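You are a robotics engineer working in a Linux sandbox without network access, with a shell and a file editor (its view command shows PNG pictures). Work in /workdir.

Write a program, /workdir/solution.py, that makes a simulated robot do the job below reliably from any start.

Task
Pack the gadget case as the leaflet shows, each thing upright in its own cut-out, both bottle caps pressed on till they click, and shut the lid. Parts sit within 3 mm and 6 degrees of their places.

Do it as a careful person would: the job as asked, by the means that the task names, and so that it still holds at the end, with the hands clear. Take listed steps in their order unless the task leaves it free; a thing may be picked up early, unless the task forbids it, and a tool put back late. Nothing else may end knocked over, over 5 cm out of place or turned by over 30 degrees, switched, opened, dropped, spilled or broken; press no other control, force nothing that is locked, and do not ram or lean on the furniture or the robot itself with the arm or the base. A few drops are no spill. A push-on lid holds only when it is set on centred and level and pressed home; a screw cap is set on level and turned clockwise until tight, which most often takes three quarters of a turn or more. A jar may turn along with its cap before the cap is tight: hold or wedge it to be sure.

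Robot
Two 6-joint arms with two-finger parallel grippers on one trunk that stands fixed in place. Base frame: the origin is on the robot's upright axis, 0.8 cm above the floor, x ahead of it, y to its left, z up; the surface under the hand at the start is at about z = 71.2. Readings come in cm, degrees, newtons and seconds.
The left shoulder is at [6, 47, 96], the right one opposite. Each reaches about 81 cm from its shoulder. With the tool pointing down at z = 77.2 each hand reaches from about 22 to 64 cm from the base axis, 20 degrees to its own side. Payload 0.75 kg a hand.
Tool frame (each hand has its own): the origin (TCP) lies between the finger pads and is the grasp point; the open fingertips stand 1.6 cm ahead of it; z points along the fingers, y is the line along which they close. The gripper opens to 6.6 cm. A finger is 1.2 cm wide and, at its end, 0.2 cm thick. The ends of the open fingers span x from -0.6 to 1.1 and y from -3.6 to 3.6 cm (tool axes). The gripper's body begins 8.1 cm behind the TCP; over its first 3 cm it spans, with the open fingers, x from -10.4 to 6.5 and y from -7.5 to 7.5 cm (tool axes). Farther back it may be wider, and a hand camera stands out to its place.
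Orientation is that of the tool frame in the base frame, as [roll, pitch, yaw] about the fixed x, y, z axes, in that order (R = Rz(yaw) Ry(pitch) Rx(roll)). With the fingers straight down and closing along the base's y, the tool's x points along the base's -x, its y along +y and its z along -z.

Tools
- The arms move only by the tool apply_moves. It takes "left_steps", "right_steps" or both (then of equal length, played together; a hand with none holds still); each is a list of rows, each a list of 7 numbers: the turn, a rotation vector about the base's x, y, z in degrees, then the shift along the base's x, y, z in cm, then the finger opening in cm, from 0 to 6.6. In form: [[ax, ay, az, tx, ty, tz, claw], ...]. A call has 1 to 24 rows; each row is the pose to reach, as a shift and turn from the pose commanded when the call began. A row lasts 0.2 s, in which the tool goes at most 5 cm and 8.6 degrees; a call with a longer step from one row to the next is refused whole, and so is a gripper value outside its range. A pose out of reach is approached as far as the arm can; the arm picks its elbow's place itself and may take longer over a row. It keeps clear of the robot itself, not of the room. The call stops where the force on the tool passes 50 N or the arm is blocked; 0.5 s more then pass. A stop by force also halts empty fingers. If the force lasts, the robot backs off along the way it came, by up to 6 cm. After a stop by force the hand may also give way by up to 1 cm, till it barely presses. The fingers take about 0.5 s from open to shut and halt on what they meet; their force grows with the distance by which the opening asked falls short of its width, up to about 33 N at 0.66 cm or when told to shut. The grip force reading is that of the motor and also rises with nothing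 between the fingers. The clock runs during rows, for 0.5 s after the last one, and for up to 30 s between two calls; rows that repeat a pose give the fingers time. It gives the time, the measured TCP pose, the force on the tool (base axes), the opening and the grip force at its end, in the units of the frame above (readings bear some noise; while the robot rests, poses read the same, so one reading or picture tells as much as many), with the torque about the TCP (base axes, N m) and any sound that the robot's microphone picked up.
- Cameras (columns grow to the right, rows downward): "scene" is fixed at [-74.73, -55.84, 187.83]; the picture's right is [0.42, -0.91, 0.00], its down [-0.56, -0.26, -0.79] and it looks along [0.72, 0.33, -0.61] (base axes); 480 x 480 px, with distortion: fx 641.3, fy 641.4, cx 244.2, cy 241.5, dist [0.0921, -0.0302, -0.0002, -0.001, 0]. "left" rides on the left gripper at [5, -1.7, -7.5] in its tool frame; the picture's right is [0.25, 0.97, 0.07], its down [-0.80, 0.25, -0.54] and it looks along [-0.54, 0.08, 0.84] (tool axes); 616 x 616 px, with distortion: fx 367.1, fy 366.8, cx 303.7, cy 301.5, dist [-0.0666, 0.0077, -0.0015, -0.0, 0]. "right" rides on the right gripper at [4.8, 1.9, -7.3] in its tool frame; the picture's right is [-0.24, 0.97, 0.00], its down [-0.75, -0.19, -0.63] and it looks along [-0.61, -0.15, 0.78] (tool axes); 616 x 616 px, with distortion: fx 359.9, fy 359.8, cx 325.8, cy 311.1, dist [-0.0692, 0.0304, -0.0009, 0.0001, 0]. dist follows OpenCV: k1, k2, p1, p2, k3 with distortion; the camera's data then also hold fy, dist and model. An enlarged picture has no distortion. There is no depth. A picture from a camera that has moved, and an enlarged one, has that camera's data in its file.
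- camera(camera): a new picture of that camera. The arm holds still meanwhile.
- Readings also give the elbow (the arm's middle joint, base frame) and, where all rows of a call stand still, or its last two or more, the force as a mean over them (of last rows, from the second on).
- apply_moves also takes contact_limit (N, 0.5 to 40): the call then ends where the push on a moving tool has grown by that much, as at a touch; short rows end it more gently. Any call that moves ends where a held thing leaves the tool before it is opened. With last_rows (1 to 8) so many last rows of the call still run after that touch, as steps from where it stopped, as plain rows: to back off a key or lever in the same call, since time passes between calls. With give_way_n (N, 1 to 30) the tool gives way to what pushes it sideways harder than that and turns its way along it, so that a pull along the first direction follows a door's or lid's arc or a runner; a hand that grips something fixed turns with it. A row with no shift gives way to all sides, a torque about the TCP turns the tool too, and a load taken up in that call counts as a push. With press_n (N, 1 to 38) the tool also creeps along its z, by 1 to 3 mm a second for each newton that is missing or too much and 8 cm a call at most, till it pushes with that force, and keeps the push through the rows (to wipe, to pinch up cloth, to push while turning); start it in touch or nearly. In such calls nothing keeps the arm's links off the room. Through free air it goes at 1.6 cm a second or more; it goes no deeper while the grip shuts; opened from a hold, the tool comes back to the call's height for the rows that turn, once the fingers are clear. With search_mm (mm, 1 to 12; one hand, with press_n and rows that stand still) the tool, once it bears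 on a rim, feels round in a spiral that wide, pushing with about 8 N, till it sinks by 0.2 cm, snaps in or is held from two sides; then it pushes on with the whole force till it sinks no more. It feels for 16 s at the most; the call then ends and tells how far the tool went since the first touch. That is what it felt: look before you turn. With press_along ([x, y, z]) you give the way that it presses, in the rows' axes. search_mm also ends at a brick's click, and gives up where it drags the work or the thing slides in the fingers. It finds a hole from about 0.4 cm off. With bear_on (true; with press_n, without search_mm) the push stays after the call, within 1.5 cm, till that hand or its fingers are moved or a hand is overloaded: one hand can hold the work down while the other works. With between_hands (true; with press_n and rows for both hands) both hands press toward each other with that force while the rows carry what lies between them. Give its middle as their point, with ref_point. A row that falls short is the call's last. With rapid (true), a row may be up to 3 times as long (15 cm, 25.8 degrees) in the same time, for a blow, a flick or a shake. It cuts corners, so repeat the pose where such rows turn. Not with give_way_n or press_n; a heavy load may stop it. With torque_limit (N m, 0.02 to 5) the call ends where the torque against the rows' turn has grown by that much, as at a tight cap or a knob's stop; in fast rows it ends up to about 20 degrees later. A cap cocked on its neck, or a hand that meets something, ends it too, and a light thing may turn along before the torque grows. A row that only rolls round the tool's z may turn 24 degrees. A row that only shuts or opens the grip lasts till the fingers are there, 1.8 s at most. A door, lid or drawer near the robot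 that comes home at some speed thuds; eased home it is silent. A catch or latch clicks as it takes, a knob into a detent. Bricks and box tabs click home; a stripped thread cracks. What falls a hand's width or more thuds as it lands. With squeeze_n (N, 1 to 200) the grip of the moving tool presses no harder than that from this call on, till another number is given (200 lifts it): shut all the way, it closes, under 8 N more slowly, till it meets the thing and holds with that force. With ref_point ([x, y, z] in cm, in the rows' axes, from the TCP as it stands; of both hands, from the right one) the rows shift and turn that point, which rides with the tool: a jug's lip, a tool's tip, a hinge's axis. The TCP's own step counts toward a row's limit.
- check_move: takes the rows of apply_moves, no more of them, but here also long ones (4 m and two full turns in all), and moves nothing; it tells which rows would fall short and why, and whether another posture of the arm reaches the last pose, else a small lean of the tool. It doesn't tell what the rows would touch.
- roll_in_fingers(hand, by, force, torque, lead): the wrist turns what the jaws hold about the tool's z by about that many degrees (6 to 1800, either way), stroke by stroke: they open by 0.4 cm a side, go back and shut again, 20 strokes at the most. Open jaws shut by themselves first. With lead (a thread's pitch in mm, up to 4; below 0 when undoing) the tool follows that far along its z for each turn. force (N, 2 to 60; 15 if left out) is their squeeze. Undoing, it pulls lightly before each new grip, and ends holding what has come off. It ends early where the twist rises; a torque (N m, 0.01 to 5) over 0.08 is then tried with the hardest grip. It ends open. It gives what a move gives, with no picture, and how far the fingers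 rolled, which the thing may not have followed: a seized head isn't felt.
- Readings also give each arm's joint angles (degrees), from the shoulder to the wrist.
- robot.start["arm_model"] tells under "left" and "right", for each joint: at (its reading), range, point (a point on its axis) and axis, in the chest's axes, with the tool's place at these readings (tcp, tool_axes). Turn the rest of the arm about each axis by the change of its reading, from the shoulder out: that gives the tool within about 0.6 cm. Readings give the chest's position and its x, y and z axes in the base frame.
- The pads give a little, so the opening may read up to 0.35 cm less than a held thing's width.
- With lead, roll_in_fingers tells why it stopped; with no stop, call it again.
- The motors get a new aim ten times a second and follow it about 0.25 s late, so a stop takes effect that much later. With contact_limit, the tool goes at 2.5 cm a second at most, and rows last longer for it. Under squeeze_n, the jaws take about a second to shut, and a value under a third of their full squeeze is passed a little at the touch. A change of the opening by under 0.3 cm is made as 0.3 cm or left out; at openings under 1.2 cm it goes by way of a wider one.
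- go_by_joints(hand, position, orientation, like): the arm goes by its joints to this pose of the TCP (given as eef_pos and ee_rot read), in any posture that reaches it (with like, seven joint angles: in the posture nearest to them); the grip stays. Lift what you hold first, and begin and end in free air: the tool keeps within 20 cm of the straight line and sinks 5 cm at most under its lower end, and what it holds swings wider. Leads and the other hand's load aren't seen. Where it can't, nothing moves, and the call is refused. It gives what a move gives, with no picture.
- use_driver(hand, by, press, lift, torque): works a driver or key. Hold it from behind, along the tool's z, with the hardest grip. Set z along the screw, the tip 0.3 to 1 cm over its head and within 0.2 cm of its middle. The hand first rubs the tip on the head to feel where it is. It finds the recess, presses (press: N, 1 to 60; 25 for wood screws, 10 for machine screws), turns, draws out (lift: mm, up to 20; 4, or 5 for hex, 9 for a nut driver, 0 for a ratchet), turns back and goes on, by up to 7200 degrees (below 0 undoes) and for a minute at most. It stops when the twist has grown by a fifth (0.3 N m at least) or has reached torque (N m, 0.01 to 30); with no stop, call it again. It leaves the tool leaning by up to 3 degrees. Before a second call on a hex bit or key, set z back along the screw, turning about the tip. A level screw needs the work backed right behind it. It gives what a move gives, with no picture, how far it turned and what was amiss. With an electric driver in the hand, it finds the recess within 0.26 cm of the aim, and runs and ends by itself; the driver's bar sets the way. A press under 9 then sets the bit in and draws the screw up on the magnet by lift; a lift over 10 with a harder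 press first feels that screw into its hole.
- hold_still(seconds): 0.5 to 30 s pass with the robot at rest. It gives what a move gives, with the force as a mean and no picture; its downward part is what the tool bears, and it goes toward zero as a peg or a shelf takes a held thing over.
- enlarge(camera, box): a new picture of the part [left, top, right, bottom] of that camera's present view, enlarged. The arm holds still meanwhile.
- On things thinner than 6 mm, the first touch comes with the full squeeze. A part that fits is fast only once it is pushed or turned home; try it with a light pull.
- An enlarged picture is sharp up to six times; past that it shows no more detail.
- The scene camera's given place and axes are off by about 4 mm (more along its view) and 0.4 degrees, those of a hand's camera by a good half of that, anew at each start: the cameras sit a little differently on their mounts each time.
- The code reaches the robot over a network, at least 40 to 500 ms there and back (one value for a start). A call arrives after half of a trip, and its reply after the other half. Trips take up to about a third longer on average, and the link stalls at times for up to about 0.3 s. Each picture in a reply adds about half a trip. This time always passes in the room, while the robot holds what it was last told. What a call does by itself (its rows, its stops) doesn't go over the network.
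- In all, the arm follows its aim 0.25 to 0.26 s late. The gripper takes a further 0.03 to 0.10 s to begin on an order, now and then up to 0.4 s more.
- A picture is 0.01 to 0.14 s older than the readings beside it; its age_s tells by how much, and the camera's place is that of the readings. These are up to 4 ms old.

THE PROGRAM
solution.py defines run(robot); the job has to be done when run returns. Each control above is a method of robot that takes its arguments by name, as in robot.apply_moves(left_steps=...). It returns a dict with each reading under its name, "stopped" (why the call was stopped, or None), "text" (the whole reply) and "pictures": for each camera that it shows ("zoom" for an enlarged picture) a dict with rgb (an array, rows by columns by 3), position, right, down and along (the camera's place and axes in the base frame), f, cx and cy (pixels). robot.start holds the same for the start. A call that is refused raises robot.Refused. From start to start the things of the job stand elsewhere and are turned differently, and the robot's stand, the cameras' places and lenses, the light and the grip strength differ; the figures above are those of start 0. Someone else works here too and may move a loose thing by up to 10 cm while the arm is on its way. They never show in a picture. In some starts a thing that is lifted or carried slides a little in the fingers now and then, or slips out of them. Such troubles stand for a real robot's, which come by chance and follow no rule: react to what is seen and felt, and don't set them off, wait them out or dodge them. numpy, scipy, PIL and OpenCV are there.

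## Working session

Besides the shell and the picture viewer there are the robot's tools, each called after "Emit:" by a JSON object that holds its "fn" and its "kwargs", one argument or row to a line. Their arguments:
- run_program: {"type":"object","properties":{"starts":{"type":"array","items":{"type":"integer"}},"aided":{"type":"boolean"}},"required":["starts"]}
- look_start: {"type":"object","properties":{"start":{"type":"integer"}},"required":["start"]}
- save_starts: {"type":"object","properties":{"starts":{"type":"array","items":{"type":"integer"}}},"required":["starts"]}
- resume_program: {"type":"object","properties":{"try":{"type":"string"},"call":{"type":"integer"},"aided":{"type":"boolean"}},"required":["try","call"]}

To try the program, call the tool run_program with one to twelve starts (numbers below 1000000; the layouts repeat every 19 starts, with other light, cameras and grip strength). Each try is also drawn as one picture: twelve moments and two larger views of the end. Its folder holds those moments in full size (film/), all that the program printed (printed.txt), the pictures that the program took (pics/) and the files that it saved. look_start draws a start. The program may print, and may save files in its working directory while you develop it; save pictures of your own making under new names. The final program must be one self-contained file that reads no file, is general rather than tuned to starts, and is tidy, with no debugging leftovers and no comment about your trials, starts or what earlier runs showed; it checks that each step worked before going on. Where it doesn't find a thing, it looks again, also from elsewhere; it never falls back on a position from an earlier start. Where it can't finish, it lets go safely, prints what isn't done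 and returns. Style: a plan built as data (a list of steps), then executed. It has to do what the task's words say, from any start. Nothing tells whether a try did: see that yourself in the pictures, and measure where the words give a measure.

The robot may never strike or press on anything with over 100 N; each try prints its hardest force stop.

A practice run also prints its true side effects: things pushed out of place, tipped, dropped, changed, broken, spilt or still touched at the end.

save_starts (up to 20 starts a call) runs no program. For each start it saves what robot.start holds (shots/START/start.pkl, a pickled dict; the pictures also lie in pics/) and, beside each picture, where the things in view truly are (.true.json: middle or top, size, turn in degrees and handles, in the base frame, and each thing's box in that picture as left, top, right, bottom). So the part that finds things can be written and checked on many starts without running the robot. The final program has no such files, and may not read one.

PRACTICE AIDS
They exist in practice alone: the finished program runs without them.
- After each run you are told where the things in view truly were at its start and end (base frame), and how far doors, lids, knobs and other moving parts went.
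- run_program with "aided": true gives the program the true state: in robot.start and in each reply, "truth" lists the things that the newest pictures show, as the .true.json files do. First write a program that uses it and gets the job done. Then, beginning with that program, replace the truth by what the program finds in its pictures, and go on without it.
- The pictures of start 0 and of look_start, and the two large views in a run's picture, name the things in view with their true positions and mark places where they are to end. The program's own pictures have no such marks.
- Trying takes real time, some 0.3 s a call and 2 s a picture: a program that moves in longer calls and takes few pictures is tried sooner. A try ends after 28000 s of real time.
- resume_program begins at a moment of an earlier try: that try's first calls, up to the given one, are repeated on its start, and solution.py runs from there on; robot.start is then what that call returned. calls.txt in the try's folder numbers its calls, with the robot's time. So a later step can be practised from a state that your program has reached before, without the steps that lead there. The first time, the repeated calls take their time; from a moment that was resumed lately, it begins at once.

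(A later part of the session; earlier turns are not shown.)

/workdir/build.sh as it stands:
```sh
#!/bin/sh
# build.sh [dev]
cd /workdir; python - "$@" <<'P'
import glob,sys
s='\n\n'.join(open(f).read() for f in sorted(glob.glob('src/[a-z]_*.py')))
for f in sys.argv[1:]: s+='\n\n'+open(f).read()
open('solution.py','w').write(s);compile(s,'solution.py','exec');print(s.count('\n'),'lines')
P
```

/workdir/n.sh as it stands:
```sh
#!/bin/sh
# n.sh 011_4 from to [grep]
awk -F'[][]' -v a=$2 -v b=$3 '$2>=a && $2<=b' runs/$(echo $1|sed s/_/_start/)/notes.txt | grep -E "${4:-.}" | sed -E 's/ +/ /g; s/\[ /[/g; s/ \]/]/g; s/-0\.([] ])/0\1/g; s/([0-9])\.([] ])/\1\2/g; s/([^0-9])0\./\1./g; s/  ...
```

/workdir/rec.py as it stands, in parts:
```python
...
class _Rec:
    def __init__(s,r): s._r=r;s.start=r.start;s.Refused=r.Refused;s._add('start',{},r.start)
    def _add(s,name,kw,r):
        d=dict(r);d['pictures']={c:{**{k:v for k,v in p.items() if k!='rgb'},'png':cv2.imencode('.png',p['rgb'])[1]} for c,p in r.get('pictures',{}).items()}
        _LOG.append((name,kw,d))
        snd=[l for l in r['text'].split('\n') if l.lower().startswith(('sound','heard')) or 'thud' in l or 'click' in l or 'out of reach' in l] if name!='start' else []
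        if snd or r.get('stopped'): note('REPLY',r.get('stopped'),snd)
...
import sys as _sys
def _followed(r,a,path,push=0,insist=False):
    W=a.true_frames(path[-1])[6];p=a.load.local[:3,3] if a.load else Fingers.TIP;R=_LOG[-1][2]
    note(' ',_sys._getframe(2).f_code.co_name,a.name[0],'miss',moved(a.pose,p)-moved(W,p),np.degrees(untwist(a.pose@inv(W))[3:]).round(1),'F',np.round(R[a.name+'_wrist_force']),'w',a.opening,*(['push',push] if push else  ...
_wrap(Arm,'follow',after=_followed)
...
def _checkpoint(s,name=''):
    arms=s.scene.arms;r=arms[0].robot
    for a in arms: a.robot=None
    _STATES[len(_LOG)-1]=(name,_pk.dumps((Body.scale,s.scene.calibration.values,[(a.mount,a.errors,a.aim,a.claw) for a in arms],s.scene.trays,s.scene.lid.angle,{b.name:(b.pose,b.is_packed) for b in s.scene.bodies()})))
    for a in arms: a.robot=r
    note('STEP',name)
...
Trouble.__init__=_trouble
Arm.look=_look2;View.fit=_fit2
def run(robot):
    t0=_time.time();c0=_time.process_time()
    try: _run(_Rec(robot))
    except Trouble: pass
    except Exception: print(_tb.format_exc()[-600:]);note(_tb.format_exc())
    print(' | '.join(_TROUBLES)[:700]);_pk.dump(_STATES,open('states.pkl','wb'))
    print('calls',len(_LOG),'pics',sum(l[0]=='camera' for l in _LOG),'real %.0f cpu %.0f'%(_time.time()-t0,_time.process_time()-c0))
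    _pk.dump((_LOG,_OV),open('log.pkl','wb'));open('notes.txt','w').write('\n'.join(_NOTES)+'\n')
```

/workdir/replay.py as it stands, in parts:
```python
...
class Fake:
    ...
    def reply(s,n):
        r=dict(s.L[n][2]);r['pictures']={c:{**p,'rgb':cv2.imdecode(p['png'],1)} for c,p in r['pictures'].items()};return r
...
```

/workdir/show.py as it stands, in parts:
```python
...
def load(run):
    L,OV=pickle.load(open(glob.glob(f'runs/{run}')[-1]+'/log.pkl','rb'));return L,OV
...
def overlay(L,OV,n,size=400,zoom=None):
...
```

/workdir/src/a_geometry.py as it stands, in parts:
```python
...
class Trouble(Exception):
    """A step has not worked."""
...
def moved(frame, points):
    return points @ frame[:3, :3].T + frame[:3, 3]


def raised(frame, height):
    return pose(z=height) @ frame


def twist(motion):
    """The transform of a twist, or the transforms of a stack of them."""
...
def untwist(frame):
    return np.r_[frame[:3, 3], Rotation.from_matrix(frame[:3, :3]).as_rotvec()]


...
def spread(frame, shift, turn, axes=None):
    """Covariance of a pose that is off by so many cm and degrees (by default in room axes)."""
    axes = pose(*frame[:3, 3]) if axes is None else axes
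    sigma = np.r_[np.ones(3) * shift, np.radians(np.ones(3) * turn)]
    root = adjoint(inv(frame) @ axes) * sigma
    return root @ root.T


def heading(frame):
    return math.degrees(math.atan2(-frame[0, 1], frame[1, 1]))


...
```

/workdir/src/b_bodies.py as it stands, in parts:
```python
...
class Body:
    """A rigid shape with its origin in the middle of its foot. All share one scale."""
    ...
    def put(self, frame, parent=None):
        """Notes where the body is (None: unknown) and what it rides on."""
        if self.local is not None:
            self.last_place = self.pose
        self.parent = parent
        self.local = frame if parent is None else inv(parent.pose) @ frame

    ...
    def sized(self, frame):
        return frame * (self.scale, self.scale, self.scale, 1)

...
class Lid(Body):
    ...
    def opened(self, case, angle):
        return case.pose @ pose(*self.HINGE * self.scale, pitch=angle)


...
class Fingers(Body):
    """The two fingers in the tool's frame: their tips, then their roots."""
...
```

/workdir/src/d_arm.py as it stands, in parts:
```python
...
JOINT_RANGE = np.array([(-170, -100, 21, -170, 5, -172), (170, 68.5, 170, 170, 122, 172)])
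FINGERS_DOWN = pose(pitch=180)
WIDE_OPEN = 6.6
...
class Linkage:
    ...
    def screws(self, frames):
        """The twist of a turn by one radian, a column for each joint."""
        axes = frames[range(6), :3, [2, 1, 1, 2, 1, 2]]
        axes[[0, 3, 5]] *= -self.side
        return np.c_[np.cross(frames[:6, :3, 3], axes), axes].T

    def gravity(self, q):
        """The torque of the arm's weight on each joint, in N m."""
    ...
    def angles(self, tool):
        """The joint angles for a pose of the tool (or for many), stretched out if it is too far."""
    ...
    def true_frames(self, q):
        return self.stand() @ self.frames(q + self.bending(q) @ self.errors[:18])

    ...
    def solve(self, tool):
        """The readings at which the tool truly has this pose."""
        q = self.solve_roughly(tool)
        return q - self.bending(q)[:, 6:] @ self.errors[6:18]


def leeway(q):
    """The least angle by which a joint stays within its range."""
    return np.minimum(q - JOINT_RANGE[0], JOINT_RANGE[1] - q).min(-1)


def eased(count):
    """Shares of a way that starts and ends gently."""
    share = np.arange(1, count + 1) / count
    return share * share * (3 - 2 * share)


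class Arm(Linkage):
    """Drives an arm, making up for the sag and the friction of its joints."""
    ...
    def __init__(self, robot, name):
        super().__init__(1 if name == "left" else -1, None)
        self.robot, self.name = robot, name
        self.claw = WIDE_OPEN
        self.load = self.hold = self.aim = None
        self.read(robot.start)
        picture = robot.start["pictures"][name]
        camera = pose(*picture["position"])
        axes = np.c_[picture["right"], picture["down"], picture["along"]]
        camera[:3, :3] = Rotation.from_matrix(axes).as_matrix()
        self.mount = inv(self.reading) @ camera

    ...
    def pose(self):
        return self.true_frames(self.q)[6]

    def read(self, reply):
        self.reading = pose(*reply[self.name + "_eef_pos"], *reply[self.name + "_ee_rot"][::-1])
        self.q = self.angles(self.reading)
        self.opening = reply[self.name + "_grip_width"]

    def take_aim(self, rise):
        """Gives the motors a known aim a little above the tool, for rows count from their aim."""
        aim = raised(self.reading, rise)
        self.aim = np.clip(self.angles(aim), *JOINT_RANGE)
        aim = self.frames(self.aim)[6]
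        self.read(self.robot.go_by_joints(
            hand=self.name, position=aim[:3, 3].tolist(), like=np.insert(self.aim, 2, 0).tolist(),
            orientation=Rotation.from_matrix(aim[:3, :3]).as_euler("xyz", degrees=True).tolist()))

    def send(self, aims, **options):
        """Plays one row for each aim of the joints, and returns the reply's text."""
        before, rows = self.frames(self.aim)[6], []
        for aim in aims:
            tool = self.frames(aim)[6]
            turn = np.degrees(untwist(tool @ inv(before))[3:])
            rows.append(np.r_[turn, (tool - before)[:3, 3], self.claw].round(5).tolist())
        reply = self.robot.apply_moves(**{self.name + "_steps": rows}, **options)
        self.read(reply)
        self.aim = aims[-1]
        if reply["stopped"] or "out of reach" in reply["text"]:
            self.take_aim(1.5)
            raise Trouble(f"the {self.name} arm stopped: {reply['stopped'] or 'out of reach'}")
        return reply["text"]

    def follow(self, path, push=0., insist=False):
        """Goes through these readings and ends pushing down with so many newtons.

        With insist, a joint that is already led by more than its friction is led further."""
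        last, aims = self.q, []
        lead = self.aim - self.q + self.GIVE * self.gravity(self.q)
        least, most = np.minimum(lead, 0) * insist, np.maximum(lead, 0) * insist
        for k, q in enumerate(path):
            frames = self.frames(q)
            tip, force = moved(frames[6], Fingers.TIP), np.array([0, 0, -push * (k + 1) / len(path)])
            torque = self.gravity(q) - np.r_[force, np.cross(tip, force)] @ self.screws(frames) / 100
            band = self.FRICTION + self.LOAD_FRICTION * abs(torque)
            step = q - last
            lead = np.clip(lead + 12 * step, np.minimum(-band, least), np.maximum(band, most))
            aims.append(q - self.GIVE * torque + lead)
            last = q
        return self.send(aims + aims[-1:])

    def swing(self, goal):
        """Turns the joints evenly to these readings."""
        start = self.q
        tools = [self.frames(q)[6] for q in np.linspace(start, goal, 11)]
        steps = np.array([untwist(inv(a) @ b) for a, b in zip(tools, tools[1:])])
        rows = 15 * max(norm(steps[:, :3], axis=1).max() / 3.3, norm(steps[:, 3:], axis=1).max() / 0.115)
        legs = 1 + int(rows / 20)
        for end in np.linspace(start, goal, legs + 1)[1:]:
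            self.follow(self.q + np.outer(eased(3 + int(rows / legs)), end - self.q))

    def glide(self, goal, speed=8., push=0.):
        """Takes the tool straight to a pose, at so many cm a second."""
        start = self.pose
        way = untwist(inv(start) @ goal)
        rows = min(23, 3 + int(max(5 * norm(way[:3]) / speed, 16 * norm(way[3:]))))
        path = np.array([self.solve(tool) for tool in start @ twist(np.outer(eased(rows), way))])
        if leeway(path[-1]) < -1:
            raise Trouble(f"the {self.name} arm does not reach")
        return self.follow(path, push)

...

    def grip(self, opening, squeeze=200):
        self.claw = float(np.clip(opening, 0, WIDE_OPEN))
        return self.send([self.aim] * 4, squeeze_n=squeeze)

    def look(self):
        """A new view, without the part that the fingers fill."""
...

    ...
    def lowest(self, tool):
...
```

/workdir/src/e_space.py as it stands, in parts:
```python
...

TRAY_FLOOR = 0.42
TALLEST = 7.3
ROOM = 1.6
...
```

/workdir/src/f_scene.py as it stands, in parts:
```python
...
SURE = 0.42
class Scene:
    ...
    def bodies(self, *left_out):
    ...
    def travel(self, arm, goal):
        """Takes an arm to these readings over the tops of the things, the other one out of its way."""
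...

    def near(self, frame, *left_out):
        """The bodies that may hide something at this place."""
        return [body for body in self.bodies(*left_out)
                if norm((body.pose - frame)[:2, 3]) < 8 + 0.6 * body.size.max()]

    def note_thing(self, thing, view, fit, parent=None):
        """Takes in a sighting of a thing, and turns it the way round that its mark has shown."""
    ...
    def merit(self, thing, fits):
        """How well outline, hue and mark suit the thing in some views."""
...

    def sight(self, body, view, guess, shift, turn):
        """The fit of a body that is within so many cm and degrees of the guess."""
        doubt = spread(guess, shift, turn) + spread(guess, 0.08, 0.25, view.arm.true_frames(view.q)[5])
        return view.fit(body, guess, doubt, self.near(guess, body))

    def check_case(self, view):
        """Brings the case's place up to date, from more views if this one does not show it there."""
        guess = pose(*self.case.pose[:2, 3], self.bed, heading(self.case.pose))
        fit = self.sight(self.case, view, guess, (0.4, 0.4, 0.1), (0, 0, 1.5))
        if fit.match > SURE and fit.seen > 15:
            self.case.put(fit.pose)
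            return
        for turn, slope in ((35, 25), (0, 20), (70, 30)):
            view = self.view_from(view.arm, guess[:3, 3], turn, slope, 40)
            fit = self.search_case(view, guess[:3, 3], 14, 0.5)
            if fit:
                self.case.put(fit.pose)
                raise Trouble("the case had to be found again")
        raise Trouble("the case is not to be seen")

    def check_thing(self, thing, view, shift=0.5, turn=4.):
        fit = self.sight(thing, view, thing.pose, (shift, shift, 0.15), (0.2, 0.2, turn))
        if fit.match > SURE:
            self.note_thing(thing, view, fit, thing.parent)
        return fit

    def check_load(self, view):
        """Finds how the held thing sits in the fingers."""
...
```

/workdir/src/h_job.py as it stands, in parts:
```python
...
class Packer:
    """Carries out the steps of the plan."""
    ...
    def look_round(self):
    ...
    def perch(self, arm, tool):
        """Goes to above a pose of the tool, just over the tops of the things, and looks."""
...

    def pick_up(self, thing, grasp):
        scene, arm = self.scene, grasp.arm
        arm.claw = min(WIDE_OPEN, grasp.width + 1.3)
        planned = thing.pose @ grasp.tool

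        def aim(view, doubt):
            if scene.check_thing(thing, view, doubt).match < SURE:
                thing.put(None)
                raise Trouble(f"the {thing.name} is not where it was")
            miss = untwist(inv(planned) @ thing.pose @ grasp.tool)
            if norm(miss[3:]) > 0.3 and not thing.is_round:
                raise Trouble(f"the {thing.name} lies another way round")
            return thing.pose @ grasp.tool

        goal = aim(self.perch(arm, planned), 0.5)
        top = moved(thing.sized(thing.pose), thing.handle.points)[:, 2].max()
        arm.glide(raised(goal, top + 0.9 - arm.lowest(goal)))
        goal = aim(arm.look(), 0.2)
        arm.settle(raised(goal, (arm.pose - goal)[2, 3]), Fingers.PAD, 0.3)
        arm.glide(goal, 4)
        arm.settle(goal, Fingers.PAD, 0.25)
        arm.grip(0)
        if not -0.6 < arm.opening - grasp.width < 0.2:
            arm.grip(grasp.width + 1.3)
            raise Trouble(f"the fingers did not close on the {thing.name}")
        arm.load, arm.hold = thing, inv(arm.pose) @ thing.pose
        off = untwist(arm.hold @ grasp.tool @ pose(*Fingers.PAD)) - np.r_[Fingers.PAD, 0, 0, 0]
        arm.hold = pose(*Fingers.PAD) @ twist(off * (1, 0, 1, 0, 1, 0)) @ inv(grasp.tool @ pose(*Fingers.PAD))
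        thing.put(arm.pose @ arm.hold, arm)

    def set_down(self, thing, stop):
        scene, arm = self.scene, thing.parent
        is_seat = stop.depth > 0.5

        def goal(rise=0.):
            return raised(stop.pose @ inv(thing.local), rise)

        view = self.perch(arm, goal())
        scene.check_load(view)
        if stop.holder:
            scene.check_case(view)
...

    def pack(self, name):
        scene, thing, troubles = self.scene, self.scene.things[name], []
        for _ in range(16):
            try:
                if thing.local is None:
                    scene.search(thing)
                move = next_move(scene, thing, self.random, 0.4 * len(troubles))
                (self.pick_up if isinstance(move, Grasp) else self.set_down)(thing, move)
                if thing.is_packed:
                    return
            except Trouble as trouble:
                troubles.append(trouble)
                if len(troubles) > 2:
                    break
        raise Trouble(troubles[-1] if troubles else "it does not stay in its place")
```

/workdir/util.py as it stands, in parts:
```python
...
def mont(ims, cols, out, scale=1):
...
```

View /workdir/tmp/a.png

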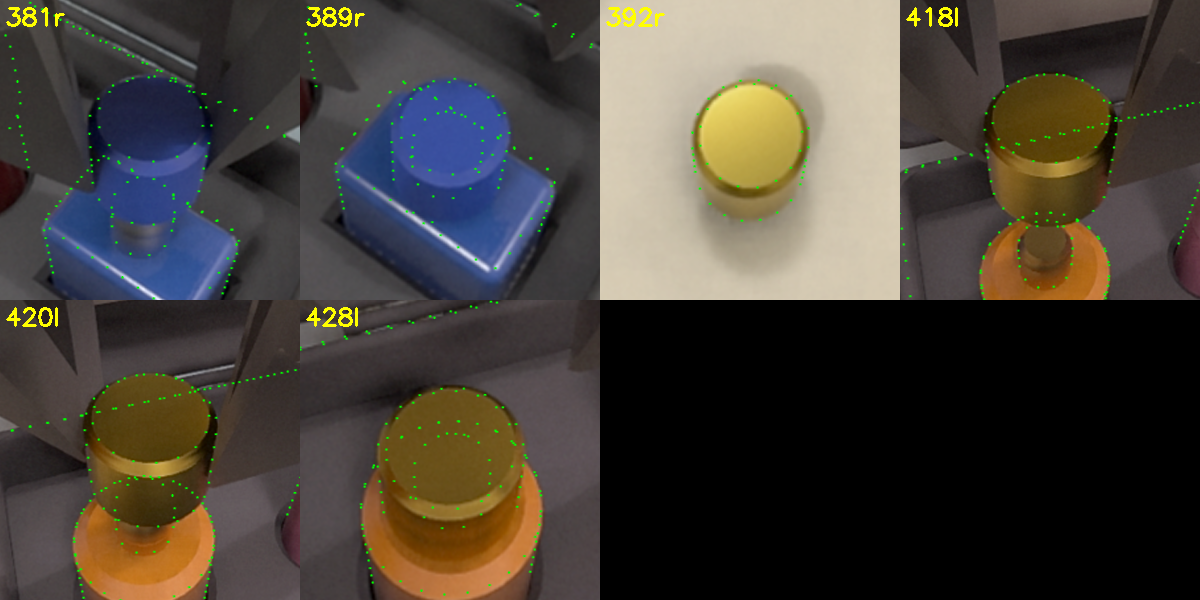

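```bash
cd /workdir
python - <<'E'
p='src/d_arm.py';s=open(p).read()
a=s.index("    def follow(");b=s.index("        for k, q in enumerate(path):")
s=s[:a]+'''    def follow(self, path, push=0.):
        """Goes through these readings and ends pushing down with so many newtons."""
        last, aims = self.q, []
        lead = self.aim - self.q + self.GIVE * self.gravity(self.q)
'''+s[b:]
s=s.replace("np.clip(lead + 12 * step, np.minimum(-band, least), np.maximum(band, most))","np.clip(lead + 12 * (q - last), -band, band)").replace("            step = q - last\n","")
s=s.replace("        return self.send(aims + aims[-1:])","        for part in np.array_split(aims + aims[-1:], 1 + len(aims) // 24):\n            self.send(part)")
a=s.index("    def glide(");b=s.index("    def grip(")
s=s[:a]+'''    def glide(self, *goals, speed=8., push=0.):
        """Takes the tool straight to one pose after the other, at so many cm a second."""
        tools = []
        for start, goal in zip((self.pose, *goals), goals):
            way = untwist(inv(start) @ goal)
            rows = 3 + int(max(5 * norm(way[:3]) / speed, 16 * norm(way[3:])))
            tools.extend(start @ twist(np.outer(eased(rows), way)))
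        self.trace(tools, push)

    def trace(self, tools, push=0.):
        path = np.array([self.solve(tool) for tool in tools])
        if leeway(path[-1]) < -1:
            raise Trouble(f"the {self.name} arm does not reach")
        self.follow(path, push)

'''+s[b:]
s=s.replace("        return self.send([self.aim] * 4","        self.send([self.aim] * 4")
s=s.replace('''"""Plays one row for each aim of the joints, and returns the reply's text."""','''[:-2],'"""Plays one row for each aim of the joints."""')
s=s.replace('''        self.aim = aims[-1]
''','''        self.aim = aims[-1]
        self.heard_click |= any(sound in str(reply.get("heard")) for sound in ("click", "snap"))
        if self.load and (self.opening < 0.25 or "left the tool" in str(reply["stopped"])):
            lost, self.load = self.load, None
            lost.put(None)
            self.take_aim(1.5)
            raise Trouble(f"the {lost.name} slipped out of the fingers")
''').replace('''        return reply["text"]
''','').replace("self.claw = WIDE_OPEN\n","self.claw, self.heard_click = WIDE_OPEN, False\n")
open(p,'w').write(s)

p='src/e_space.py';s=open(p).read()
s=s.replace("TRAY_FLOOR = 0.42","TRAY_FLOOR = 0.27").replace("TALLEST = 7.3","TALLEST = 7.5");open(p,'w').write(s)

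p='src/f_scene.py';s=open(p).read()
s=s.replace('''    def near(self, frame, *left_out):
        """The bodies that may hide something at this place."""
        return [body for body in self.bodies(*left_out)
                if norm((body.pose - frame)[:2, 3]) < 8 + 0.6 * body.size.max()]''','''    def near(self, frame, body):
        """The bodies that may hide one at this place."""
        return [other for other in self.bodies(body)
                if norm((other.pose - frame)[:2, 3]) < 6 + 0.6 * (body.size.max() + other.size.max())]''')
a=s.index("    def sight(");b=s.index("    def check_case(")
s=s[:a]+'''    def sight(self, body, view, guess, shift, turn):
        """The fit of a body that is likely at the guess, else within so many cm and degrees of it."""
        sway = spread(guess, 0.06, 0.2, view.arm.true_frames(view.q)[5])
        close, wide = (view.fit(body, guess, sway + share ** 2 * spread(guess, shift, turn), self.near(guess, body))
                       for share in (0.15, 1))
        return wide if wide.match > close.match + 0.03 else close

'''+s[b:]
s=s.replace('''    def check_thing(self, thing, view, shift=0.5, turn=4.):
        fit = self.sight(thing, view, thing.pose, (shift, shift, 0.15), (0.2, 0.2, turn))
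        if fit.match > SURE:
            self.note_thing(thing, view, fit, thing.parent)
        return fit
''','''    def check_thing(self, thing, view, tilt=0.2):
        """Brings a thing's place up to date."""
        fit = self.sight(thing, view, thing.pose, (0.5, 0.5, 0.15 + 0.05 * tilt), (tilt, tilt, 4))
        if self.merit(thing, [(view, fit)]) < SURE:
            thing.put(None)
            raise Trouble(f"the {thing.name} is not where it was")
        self.note_thing(thing, view, fit, thing.parent)
''')
open(p,'w').write(s)

p='src/h_job.py';s=open(p).read()
a=s.index("    def pick_up(");b=s.index("    def pack(")
s=s[:a]+'''    def pick_up(self, thing, grasp):
        scene, arm = self.scene, grasp.arm
        arm.claw = min(WIDE_OPEN, grasp.width + 1.3)
        planned = thing.pose @ grasp.tool

        def goal_in(view):
            scene.check_thing(thing, view)
            if norm(untwist(inv(planned) @ thing.pose @ grasp.tool)[3:]) > 0.3:
                raise Trouble(f"the {thing.name} lies another way round")
            return thing.pose @ grasp.tool

        goal = goal_in(self.perch(arm, planned))
        hover = moved(thing.sized(thing.pose), thing.handle.points)[:, 2].max() + 0.9 - arm.lowest(goal)
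        arm.glide(raised(goal, hover))
        goal = goal_in(arm.look())
        arm.glide(raised(goal, hover - 0.3), goal, speed=4)
        arm.grip(0, 10 if thing is scene.insert else 200)
        if not -0.6 - 0.15 * grasp.width * (thing is scene.insert) < arm.opening - grasp.width < 0.2:
            arm.grip(grasp.width + 1.3)
            raise Trouble(f"the fingers did not close on the {thing.name}")
        pads = pose(*Fingers.PAD)
        miss = untwist(inv(arm.pose @ pads) @ goal @ pads) * (1, 0, 1, 0, 1, 0)
        arm.load, arm.hold = thing, pads @ twist(miss) @ inv(grasp.tool @ pads)
        thing.put(arm.pose @ arm.hold, arm)

    def set_down(self, thing, stop):
        scene, arm = self.scene, thing.parent
        is_seat, hover = stop.depth > 0.5, stop.depth * Body.scale + 0.8

        def goal(rise=0.):
            return raised(stop.pose @ inv(thing.local), rise)

        def take_in(view):
            scene.check_load(view)
            if stop.holder:
                scene.check_case(view)

        take_in(self.perch(arm, goal()))
        arm.glide(goal(hover), speed=5)
        take_in(arm.look())
        arm.heard_click = False
        arm.glide(goal(hover - 0.4), goal(-0.1), speed=2.5, push=3 if is_seat else 1)
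        high = (thing.pose - stop.pose)[2, 3]
        if high > max(0.5, stop.depth - 1.1):
            arm.glide(goal(hover))
            raise Trouble(f"the {thing.name} stays {high:.1f} cm too high")
        arm.load = None
        thing.put(stop.pose, stop.holder)
        arm.grip(arm.opening + (1.6 if thing is scene.insert else 0.8))
        self.inspect(arm, thing, stop)

    def inspect(self, arm, thing, stop):
        scene = self.scene
        arm.glide(raised(arm.pose, max(4, scene.bed + TALLEST + ROOM - arm.lowest(arm.pose))), speed=6)
        view = arm.look()
        if stop.holder:
            scene.check_case(view)
        scene.check_thing(thing, view, 3 if stop.holder else 0.2)
        off = inv(stop.pose) @ thing.pose
        if stop.depth > 0.5 and norm(off[:3, 3]) < 0.3:
            thing.local = thing.seat.local

    def press(self, arm, tool, pushes):
        """Presses with shut fingers at this pose of the tool, ever harder, till something clicks."""
        arm.heard_click = False
        arm.glide(raised(tool, 0.6))
        for push in pushes:
            arm.glide(raised(tool, -0.15), speed=2, push=push)
            if arm.heard_click:
                break
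        arm.glide(raised(tool, 3))

'''+s[b:]
s=s.replace("        for _ in range(16):\n            try:\n","        for _ in range(16):\n            if thing.is_packed:\n                return\n            try:\n").replace("                if thing.is_packed:\n                    return\n","")
open(p,'w').write(s)

s=open('rec.py').read()
s=s.replace("Arm.look=_look2;",'''def resume(run,n):
    global _RESUME
    L,_=_pk.load(open(f'/workdir/runs/{run}/log.pkl','rb'));st=_pk.loads(_pk.load(open(f'/workdir/runs/{run}/states.pkl','rb'))[n][1])
    while 'left_eef_pos' not in L[n][2]: n-=1
    _RESUME={**L[n][2],'pictures':{c:{**p,'rgb':cv2.imdecode(p['png'],1)} for c,p in L[0][2]['pictures'].items()}};del L
    def restore(s):
        S=s.scene;Body.scale,v,A,S.trays,S.lid.angle,B=st;S.calibration.values=v[:62]
        for a,x in zip(S.arms,A): a.mount,a.errors,a.aim,a.claw=x
        S.case.put(B['case'][0]);S.lid.put(B['lid'][0],S.case)
        for k,t in S.things.items():
            if k in B:
                t.put(B[k][0])
                if B[k][1]: t.parent,t.local=t.seat.holder,t.seat.local
    Packer.look_round=restore
_RESUME=None
Arm.look=_look2;''').replace("s.start=r.start;s.Refused=r.Refused;s._add('start',{},r.start)","s.start=_RESUME or r.start;s.Refused=r.Refused;s._add('start',{},s.start)").replace("_sys._getframe(2).f_code.co_name","_sys._getframe(2).f_code.co_name[:2]").replace(",insist=False","")
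open('rec.py','w').write(s)
E
cat > x1.py <<'E'
resume('011_start13',428)
def _run(robot):
    P=Packer(robot);P.look_round();S=P.scene;arm=S.arms[1];cap=S.things['blue cap']
    def tool(): return pose(*moved(cap.sized(cap.pose),np.array([0,0,1.7])),35,-8)@FINGERS_DOWN@pose(*-Fingers.TIP)
    arm.claw=0;S.check_case(P.perch(arm,tool()));P.press(arm,tool(),(3,8,14,20,26,32,38));arm.look()
    try:
        for n in ["insert", "earbud case", "mint tin", "card reader", "cable reel"]: P.pack(n)
    finally: _checkpoint(P,'lid')
    def at(angle,back=0):
        p=moved(S.lid.sized(S.lid.opened(S.case,angle)),np.array([-15,13.2*arm.side,1.]))
        return pose(*p,heading(S.case.pose),-80)@FINGERS_DOWN@pose(*-Fingers.PAD-(0,0,back))
    arm.claw=2.5;S.travel(arm,arm.solve(at(105,5)));v=arm.look();S.sight(S.lid,v,S.lid.pose,.3,1);arm.glide(at(105),speed=4);arm.grip(0,8)
    for a,b in((105,85),(85,60)):
        arm.trace([at(x) for x in a+(b-a)*eased(12)]);S.lid.put(S.lid.opened(S.case,b),S.case);v=arm.look();S.sight(S.lid,v,S.lid.pose,.3,1)
    arm.grip(2);arm.look();arm.glide(at(60,8),speed=4);arm.look()
E
./build.sh rec.py x1.py; sed -n 428,429p runs/011_start13/calls.txt
```

```text
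1635 lines
428 902.1 s camera
429 906.2 s apply_moves
```

Emit:
{"fn": "resume_program", "kwargs": {
  "try": "011_start13",
  "call": 428,
  "aided": true
}}

```text
start 13: the program ran to its end; ended at 930 s after 14 calls; force stops 0; side effects: pack mist cap is still touched; picture: runs/012_start13/film.png
truly, at the start (base frame, cm): gadget case middle [47.1, 0.0, 73.8], turned -94.0 degrees; foam insert middle [50.3, -32.3, 73.7], turned 83.0 degrees; mini battery bank middle [34.7, -21.1, 72.9], turned 89.0 degrees; folding charger middle [39.2, 21.6, 73.0], turned 84.0 degrees; fast charger middle [46.0, 38.4, 73.0], turned 105.0 degrees; travel mouse middle [57.8, 36.8, 73.1], turned -141.0 degrees; cologne bottle middle [55.3, 31.4, 75.0], turned -50.0 degrees; lip balm middle [39.9, -33.2, 75.0], turned 169.0 degrees; travel adaptor middle [40.0, 39.9, 74.3], turned -108.0 degrees; mini flashlight middle [41.6, -27.5, 75.1], turned -50.0 degrees; body mist bottle middle [46.9, 32.4, 74.8], turned 11.0 degrees; earbud case middle [57.0, 19.2, 72.9], turned 39.0 degrees; card reader middle [33.0, -29.2, 72.7], turned 49.0 degrees; cable reel middle [38.7, 28.6, 72.9], turned 178.0 degrees; mint tin middle [46.2, 23.5, 72.7], turned 104.0 degrees; cologne cap middle [32.4, -38.2, 72.6], turned -1.0 degrees
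truly, at the end (base frame, cm): gadget case middle [46.4, -0.6, 73.8], turned -94.0 degrees; foam insert middle [50.3, -32.3, 73.7], turned 83.0 degrees; mini battery bank middle [42.7, 8.5, 73.1], turned -94.0 degrees; folding charger middle [42.3, 2.5, 73.2], turned -93.0 degrees; fast charger middle [42.0, -2.7, 73.2], turned -92.0 degrees; travel mouse middle [41.7, -8.6, 73.3], turned -94.0 degrees; cologne bottle middle [52.1, 8.9, 75.1], turned -157.0 degrees; lip balm middle [51.9, 4.1, 75.2], turned 81.0 degrees; travel adaptor middle [51.6, -0.6, 74.5], turned 86.0 degrees; mini flashlight middle [51.1, -5.6, 75.3], turned -140.0 degrees; body mist bottle middle [50.9, -10.7, 75.0], turned 86.0 degrees; earbud case middle [57.0, 19.2, 72.9], turned 39.0 degrees; card reader middle [33.0, -29.2, 72.7], turned 49.0 degrees; cable reel middle [38.7, 28.6, 72.9], turned 178.0 degrees; mint tin middle [46.2, 23.5, 72.7], turned 104.0 degrees; cologne cap middle [52.1, 8.9, 78.2], turned -81.0 degrees
", line 1573, in g
    r=f(*a,**k)
  File "solution.py", line 809, in follow
    self.send(part)
    ~~~~~~~~~^^^^^^
  File "solution.py", line 783, in send
    reply = self.robot.apply_moves(**{self.name + "_steps": rows}, **options)
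  File "solution.py", line 1558, in call
    try: r=getattr(s._r,name)(**kw)
           ~~~~~~~~~~~~~~~~~~^^^^^^
           ~~~~~~~~~~~~^^
Refused: row 1 steps farther than a row can; nothing moved


calls 15 pics 1 real 33 cpu 1
```

```bash
cd /workdir && ./n.sh 012_13 4 15 '^\[' | cut -c1-100; rm -f tmp/*.png; ls runs/012_start13/film | tr '\n' ' '; python - <<'E'
from show import *
L,OV=load('012_start13');F=sorted(glob.glob('runs/012_start13/film/*'))
print([(l[2].get('heard'),l[2].get('right_mean force')) for l in L[6:14]])
mont([overlay(L,OV,[n for n,l in enumerate(L) if l[0]=='camera'][0],560)]+[cv2.resize(np.array(Image.open(f).convert('RGB')),None,fx=1,fy=1) for f in F[-1:]],2,'tmp/a.png')
E
```

```text
[4] sw r [0 -.13 -.04] [0 0 -.1] F [-9 -7 1] w .0
[5] case m.68 s35 [-.03 -.17 -.04] [-.2 0 0]
[5] case m.68 s35 [-.03 -.16 -.03] [0 0 0]
[6] tr r [.02 -.03 .05] [-.1 -.1 0] F [1 1 2] w .0
[7] tr r [.05 .03 .36] [.1 -.3 0] F [2 0 7] w .0 push 3
[8] tr r [.07 .07 .35] [.2 -.3 .1] F [-2 -2 7] w .0 push 8
[9] tr r [.05 .04 .33] [.3 -.1 -.1] F [-3 -2 11] w .0 push 14
[10] tr r [-.03 -.05 .27] [-.1 0 -.2] F [0 0 15] w .0 push 20
[11] tr r [-.04 0 .22] [0 0 .2] F [1 1 20] w .0 push 26
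[12] tr r [-.04 -.03 .19] [0 .1 0] F [-7 -5 24] w .0 push 32
[13] tr r [-.06 -.04 .18] [0 .1 -.1] F [-6 -4 28] w .0 push 38
[14] REFUSED apply_moves row 1 steps farther than a row can; nothing moved
[14] Traceback (most recent call last):
00_0s.png 01_24s.png 02_68s.png 03_92s.png 04_124s.png 05_216s.png 06_277s.png 07_387s.png 08_487s.png 09_606s.png 10_841s.png 11_930s.png [(None, None), (None, None), (None, None), (None, None), (None, None), (None, None), (None, None), (None, None)]
```

View /workdir/tmp/a.png

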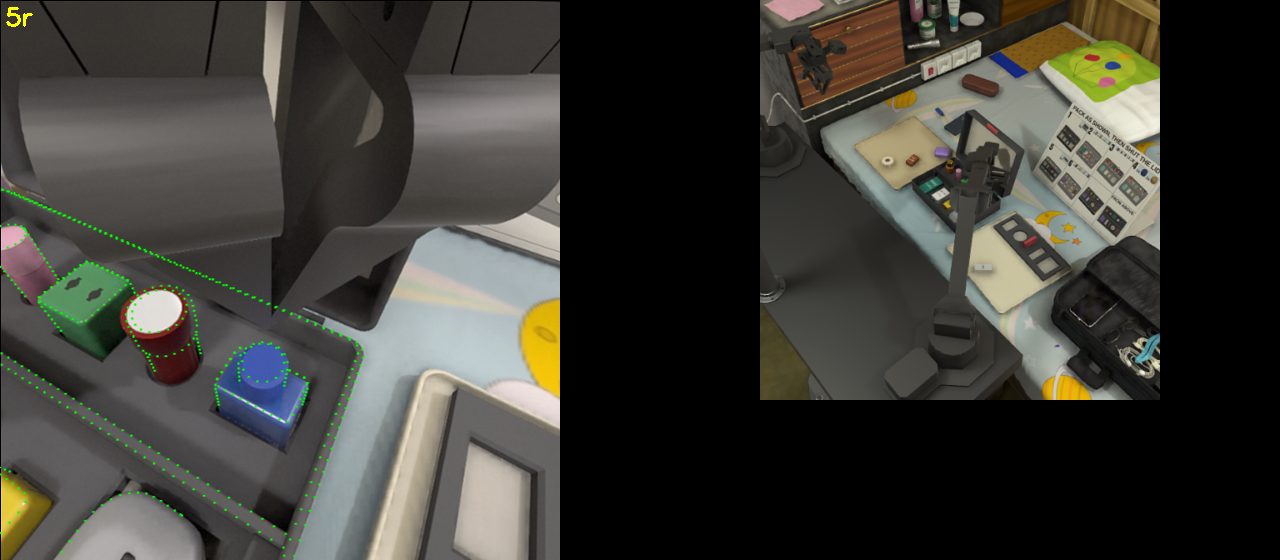

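```bash
cd /workdir && python - <<'E'
p='src/d_arm.py';s=open(p).read()
a=s.index("    def follow(");b=s.index("    def swing(")
s=s[:a]+'''    def torques(self, q, push):
        """What the joints bear while the fingertips push down with so many newtons."""
        frames, force = self.frames(q), np.array([0, 0, push])
        wrench = np.r_[force, np.cross(moved(frames[6], Fingers.TIP), force)]
        return self.gravity(q) + wrench @ self.screws(frames) / 100

    def follow(self, path, push=0.):
        """Goes through these readings and ends with this push."""
        lead, aims = self.aim - self.q + self.GIVE * self.torques(self.q, self.push), []
        pushes = np.linspace(self.push, push, len(path) + 1)[1:]
        if push < self.push:
            pushes = np.maximum(push, self.push - 7 * np.arange(1, len(path) + 1))
        for last, q, self.push in zip((self.q, *path), path, pushes):
            torque = self.torques(q, self.push)
            band = self.FRICTION + self.LOAD_FRICTION * abs(torque)
            lead = np.clip(lead + 12 * (q - last), -band, band)
            aims.append(q - self.GIVE * torque + lead)
        for part in np.array_split(aims + aims[-1:], 1 + len(aims) // 24):
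            self.send(part)

'''+s[b:]
s=s.replace("self.claw, self.heard_click = WIDE_OPEN, False","self.claw, self.push, self.heard_click = WIDE_OPEN, 0., False").replace("        self.aim = np.clip(self.angles(aim), *JOINT_RANGE)","        self.aim, self.push = np.clip(self.angles(aim), *JOINT_RANGE), 0.")
open(p,'w').write(s)
E
sed -i 's/print(_tb.format_exc()\[-600:\])/print(_tb.format_exc()[-200:])/' rec.py; ./build.sh rec.py x1.py
```

```text
1640 lines
```

Emit:
{"fn": "resume_program", "kwargs": {
  "try": "011_start13",
  "call": 428,
  "aided": true
}}

```text
start 13: the program ran to its end; ended at 1071 s after 53 calls; force stops 0; side effects: pack insert is still touched; picture: runs/013_start13/film.png
truly, at the start (base frame, cm): gadget case middle [47.1, 0.0, 73.8], turned -94.0 degrees; foam insert middle [50.3, -32.3, 73.7], turned 83.0 degrees; mini battery bank middle [34.7, -21.1, 72.9], turned 89.0 degrees; folding charger middle [39.2, 21.6, 73.0], turned 84.0 degrees; fast charger middle [46.0, 38.4, 73.0], turned 105.0 degrees; travel mouse middle [57.8, 36.8, 73.1], turned -141.0 degrees; cologne bottle middle [55.3, 31.4, 75.0], turned -50.0 degrees; lip balm middle [39.9, -33.2, 75.0], turned 169.0 degrees; travel adaptor middle [40.0, 39.9, 74.3], turned -108.0 degrees; mini flashlight middle [41.6, -27.5, 75.1], turned -50.0 degrees; body mist bottle middle [46.9, 32.4, 74.8], turned 11.0 degrees; earbud case middle [57.0, 19.2, 72.9], turned 39.0 degrees; card reader middle [33.0, -29.2, 72.7], turned 49.0 degrees; cable reel middle [38.7, 28.6, 72.9], turned 178.0 degrees; mint tin middle [46.2, 23.5, 72.7], turned 104.0 degrees; cologne cap middle [32.4, -38.2, 72.6], turned -1.0 degrees
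truly, at the end (base frame, cm): gadget case middle [46.4, -0.6, 73.8], turned -94.0 degrees; foam insert middle [31.5, 5.1, 96.7], turned -6.0 degrees; mini battery bank middle [42.7, 8.5, 73.1], turned -94.0 degrees; folding charger middle [42.3, 2.5, 73.2], turned -93.0 degrees; fast charger middle [42.0, -2.7, 73.2], turned -92.0 degrees; travel mouse middle [41.7, -8.6, 73.3], turned -94.0 degrees; cologne bottle middle [52.1, 8.9, 75.1], turned -157.0 degrees; lip balm middle [51.9, 4.1, 75.2], turned 81.0 degrees; travel adaptor middle [51.6, -0.6, 74.5], turned 86.0 degrees; mini flashlight middle [51.1, -5.6, 75.3], turned -140.0 degrees; body mist bottle middle [50.9, -10.7, 75.0], turned 86.0 degrees; earbud case middle [57.0, 19.2, 72.9], turned 39.0 degrees; card reader middle [33.0, -29.2, 72.7], turned 49.0 degrees; cable reel middle [38.7, 28.6, 72.9], turned 178.0 degrees; mint tin middle [46.2, 23.5, 72.7], turned 104.0 degrees; cologne cap middle [52.1, 8.9, 78.2], turned -81.0 degrees
33 the case is not to be seen | 43 the case is not to be seen | 53 the case is not to be seen | 53 the case is not to be seen
calls 54 pics 16 real 240 cpu 63
```

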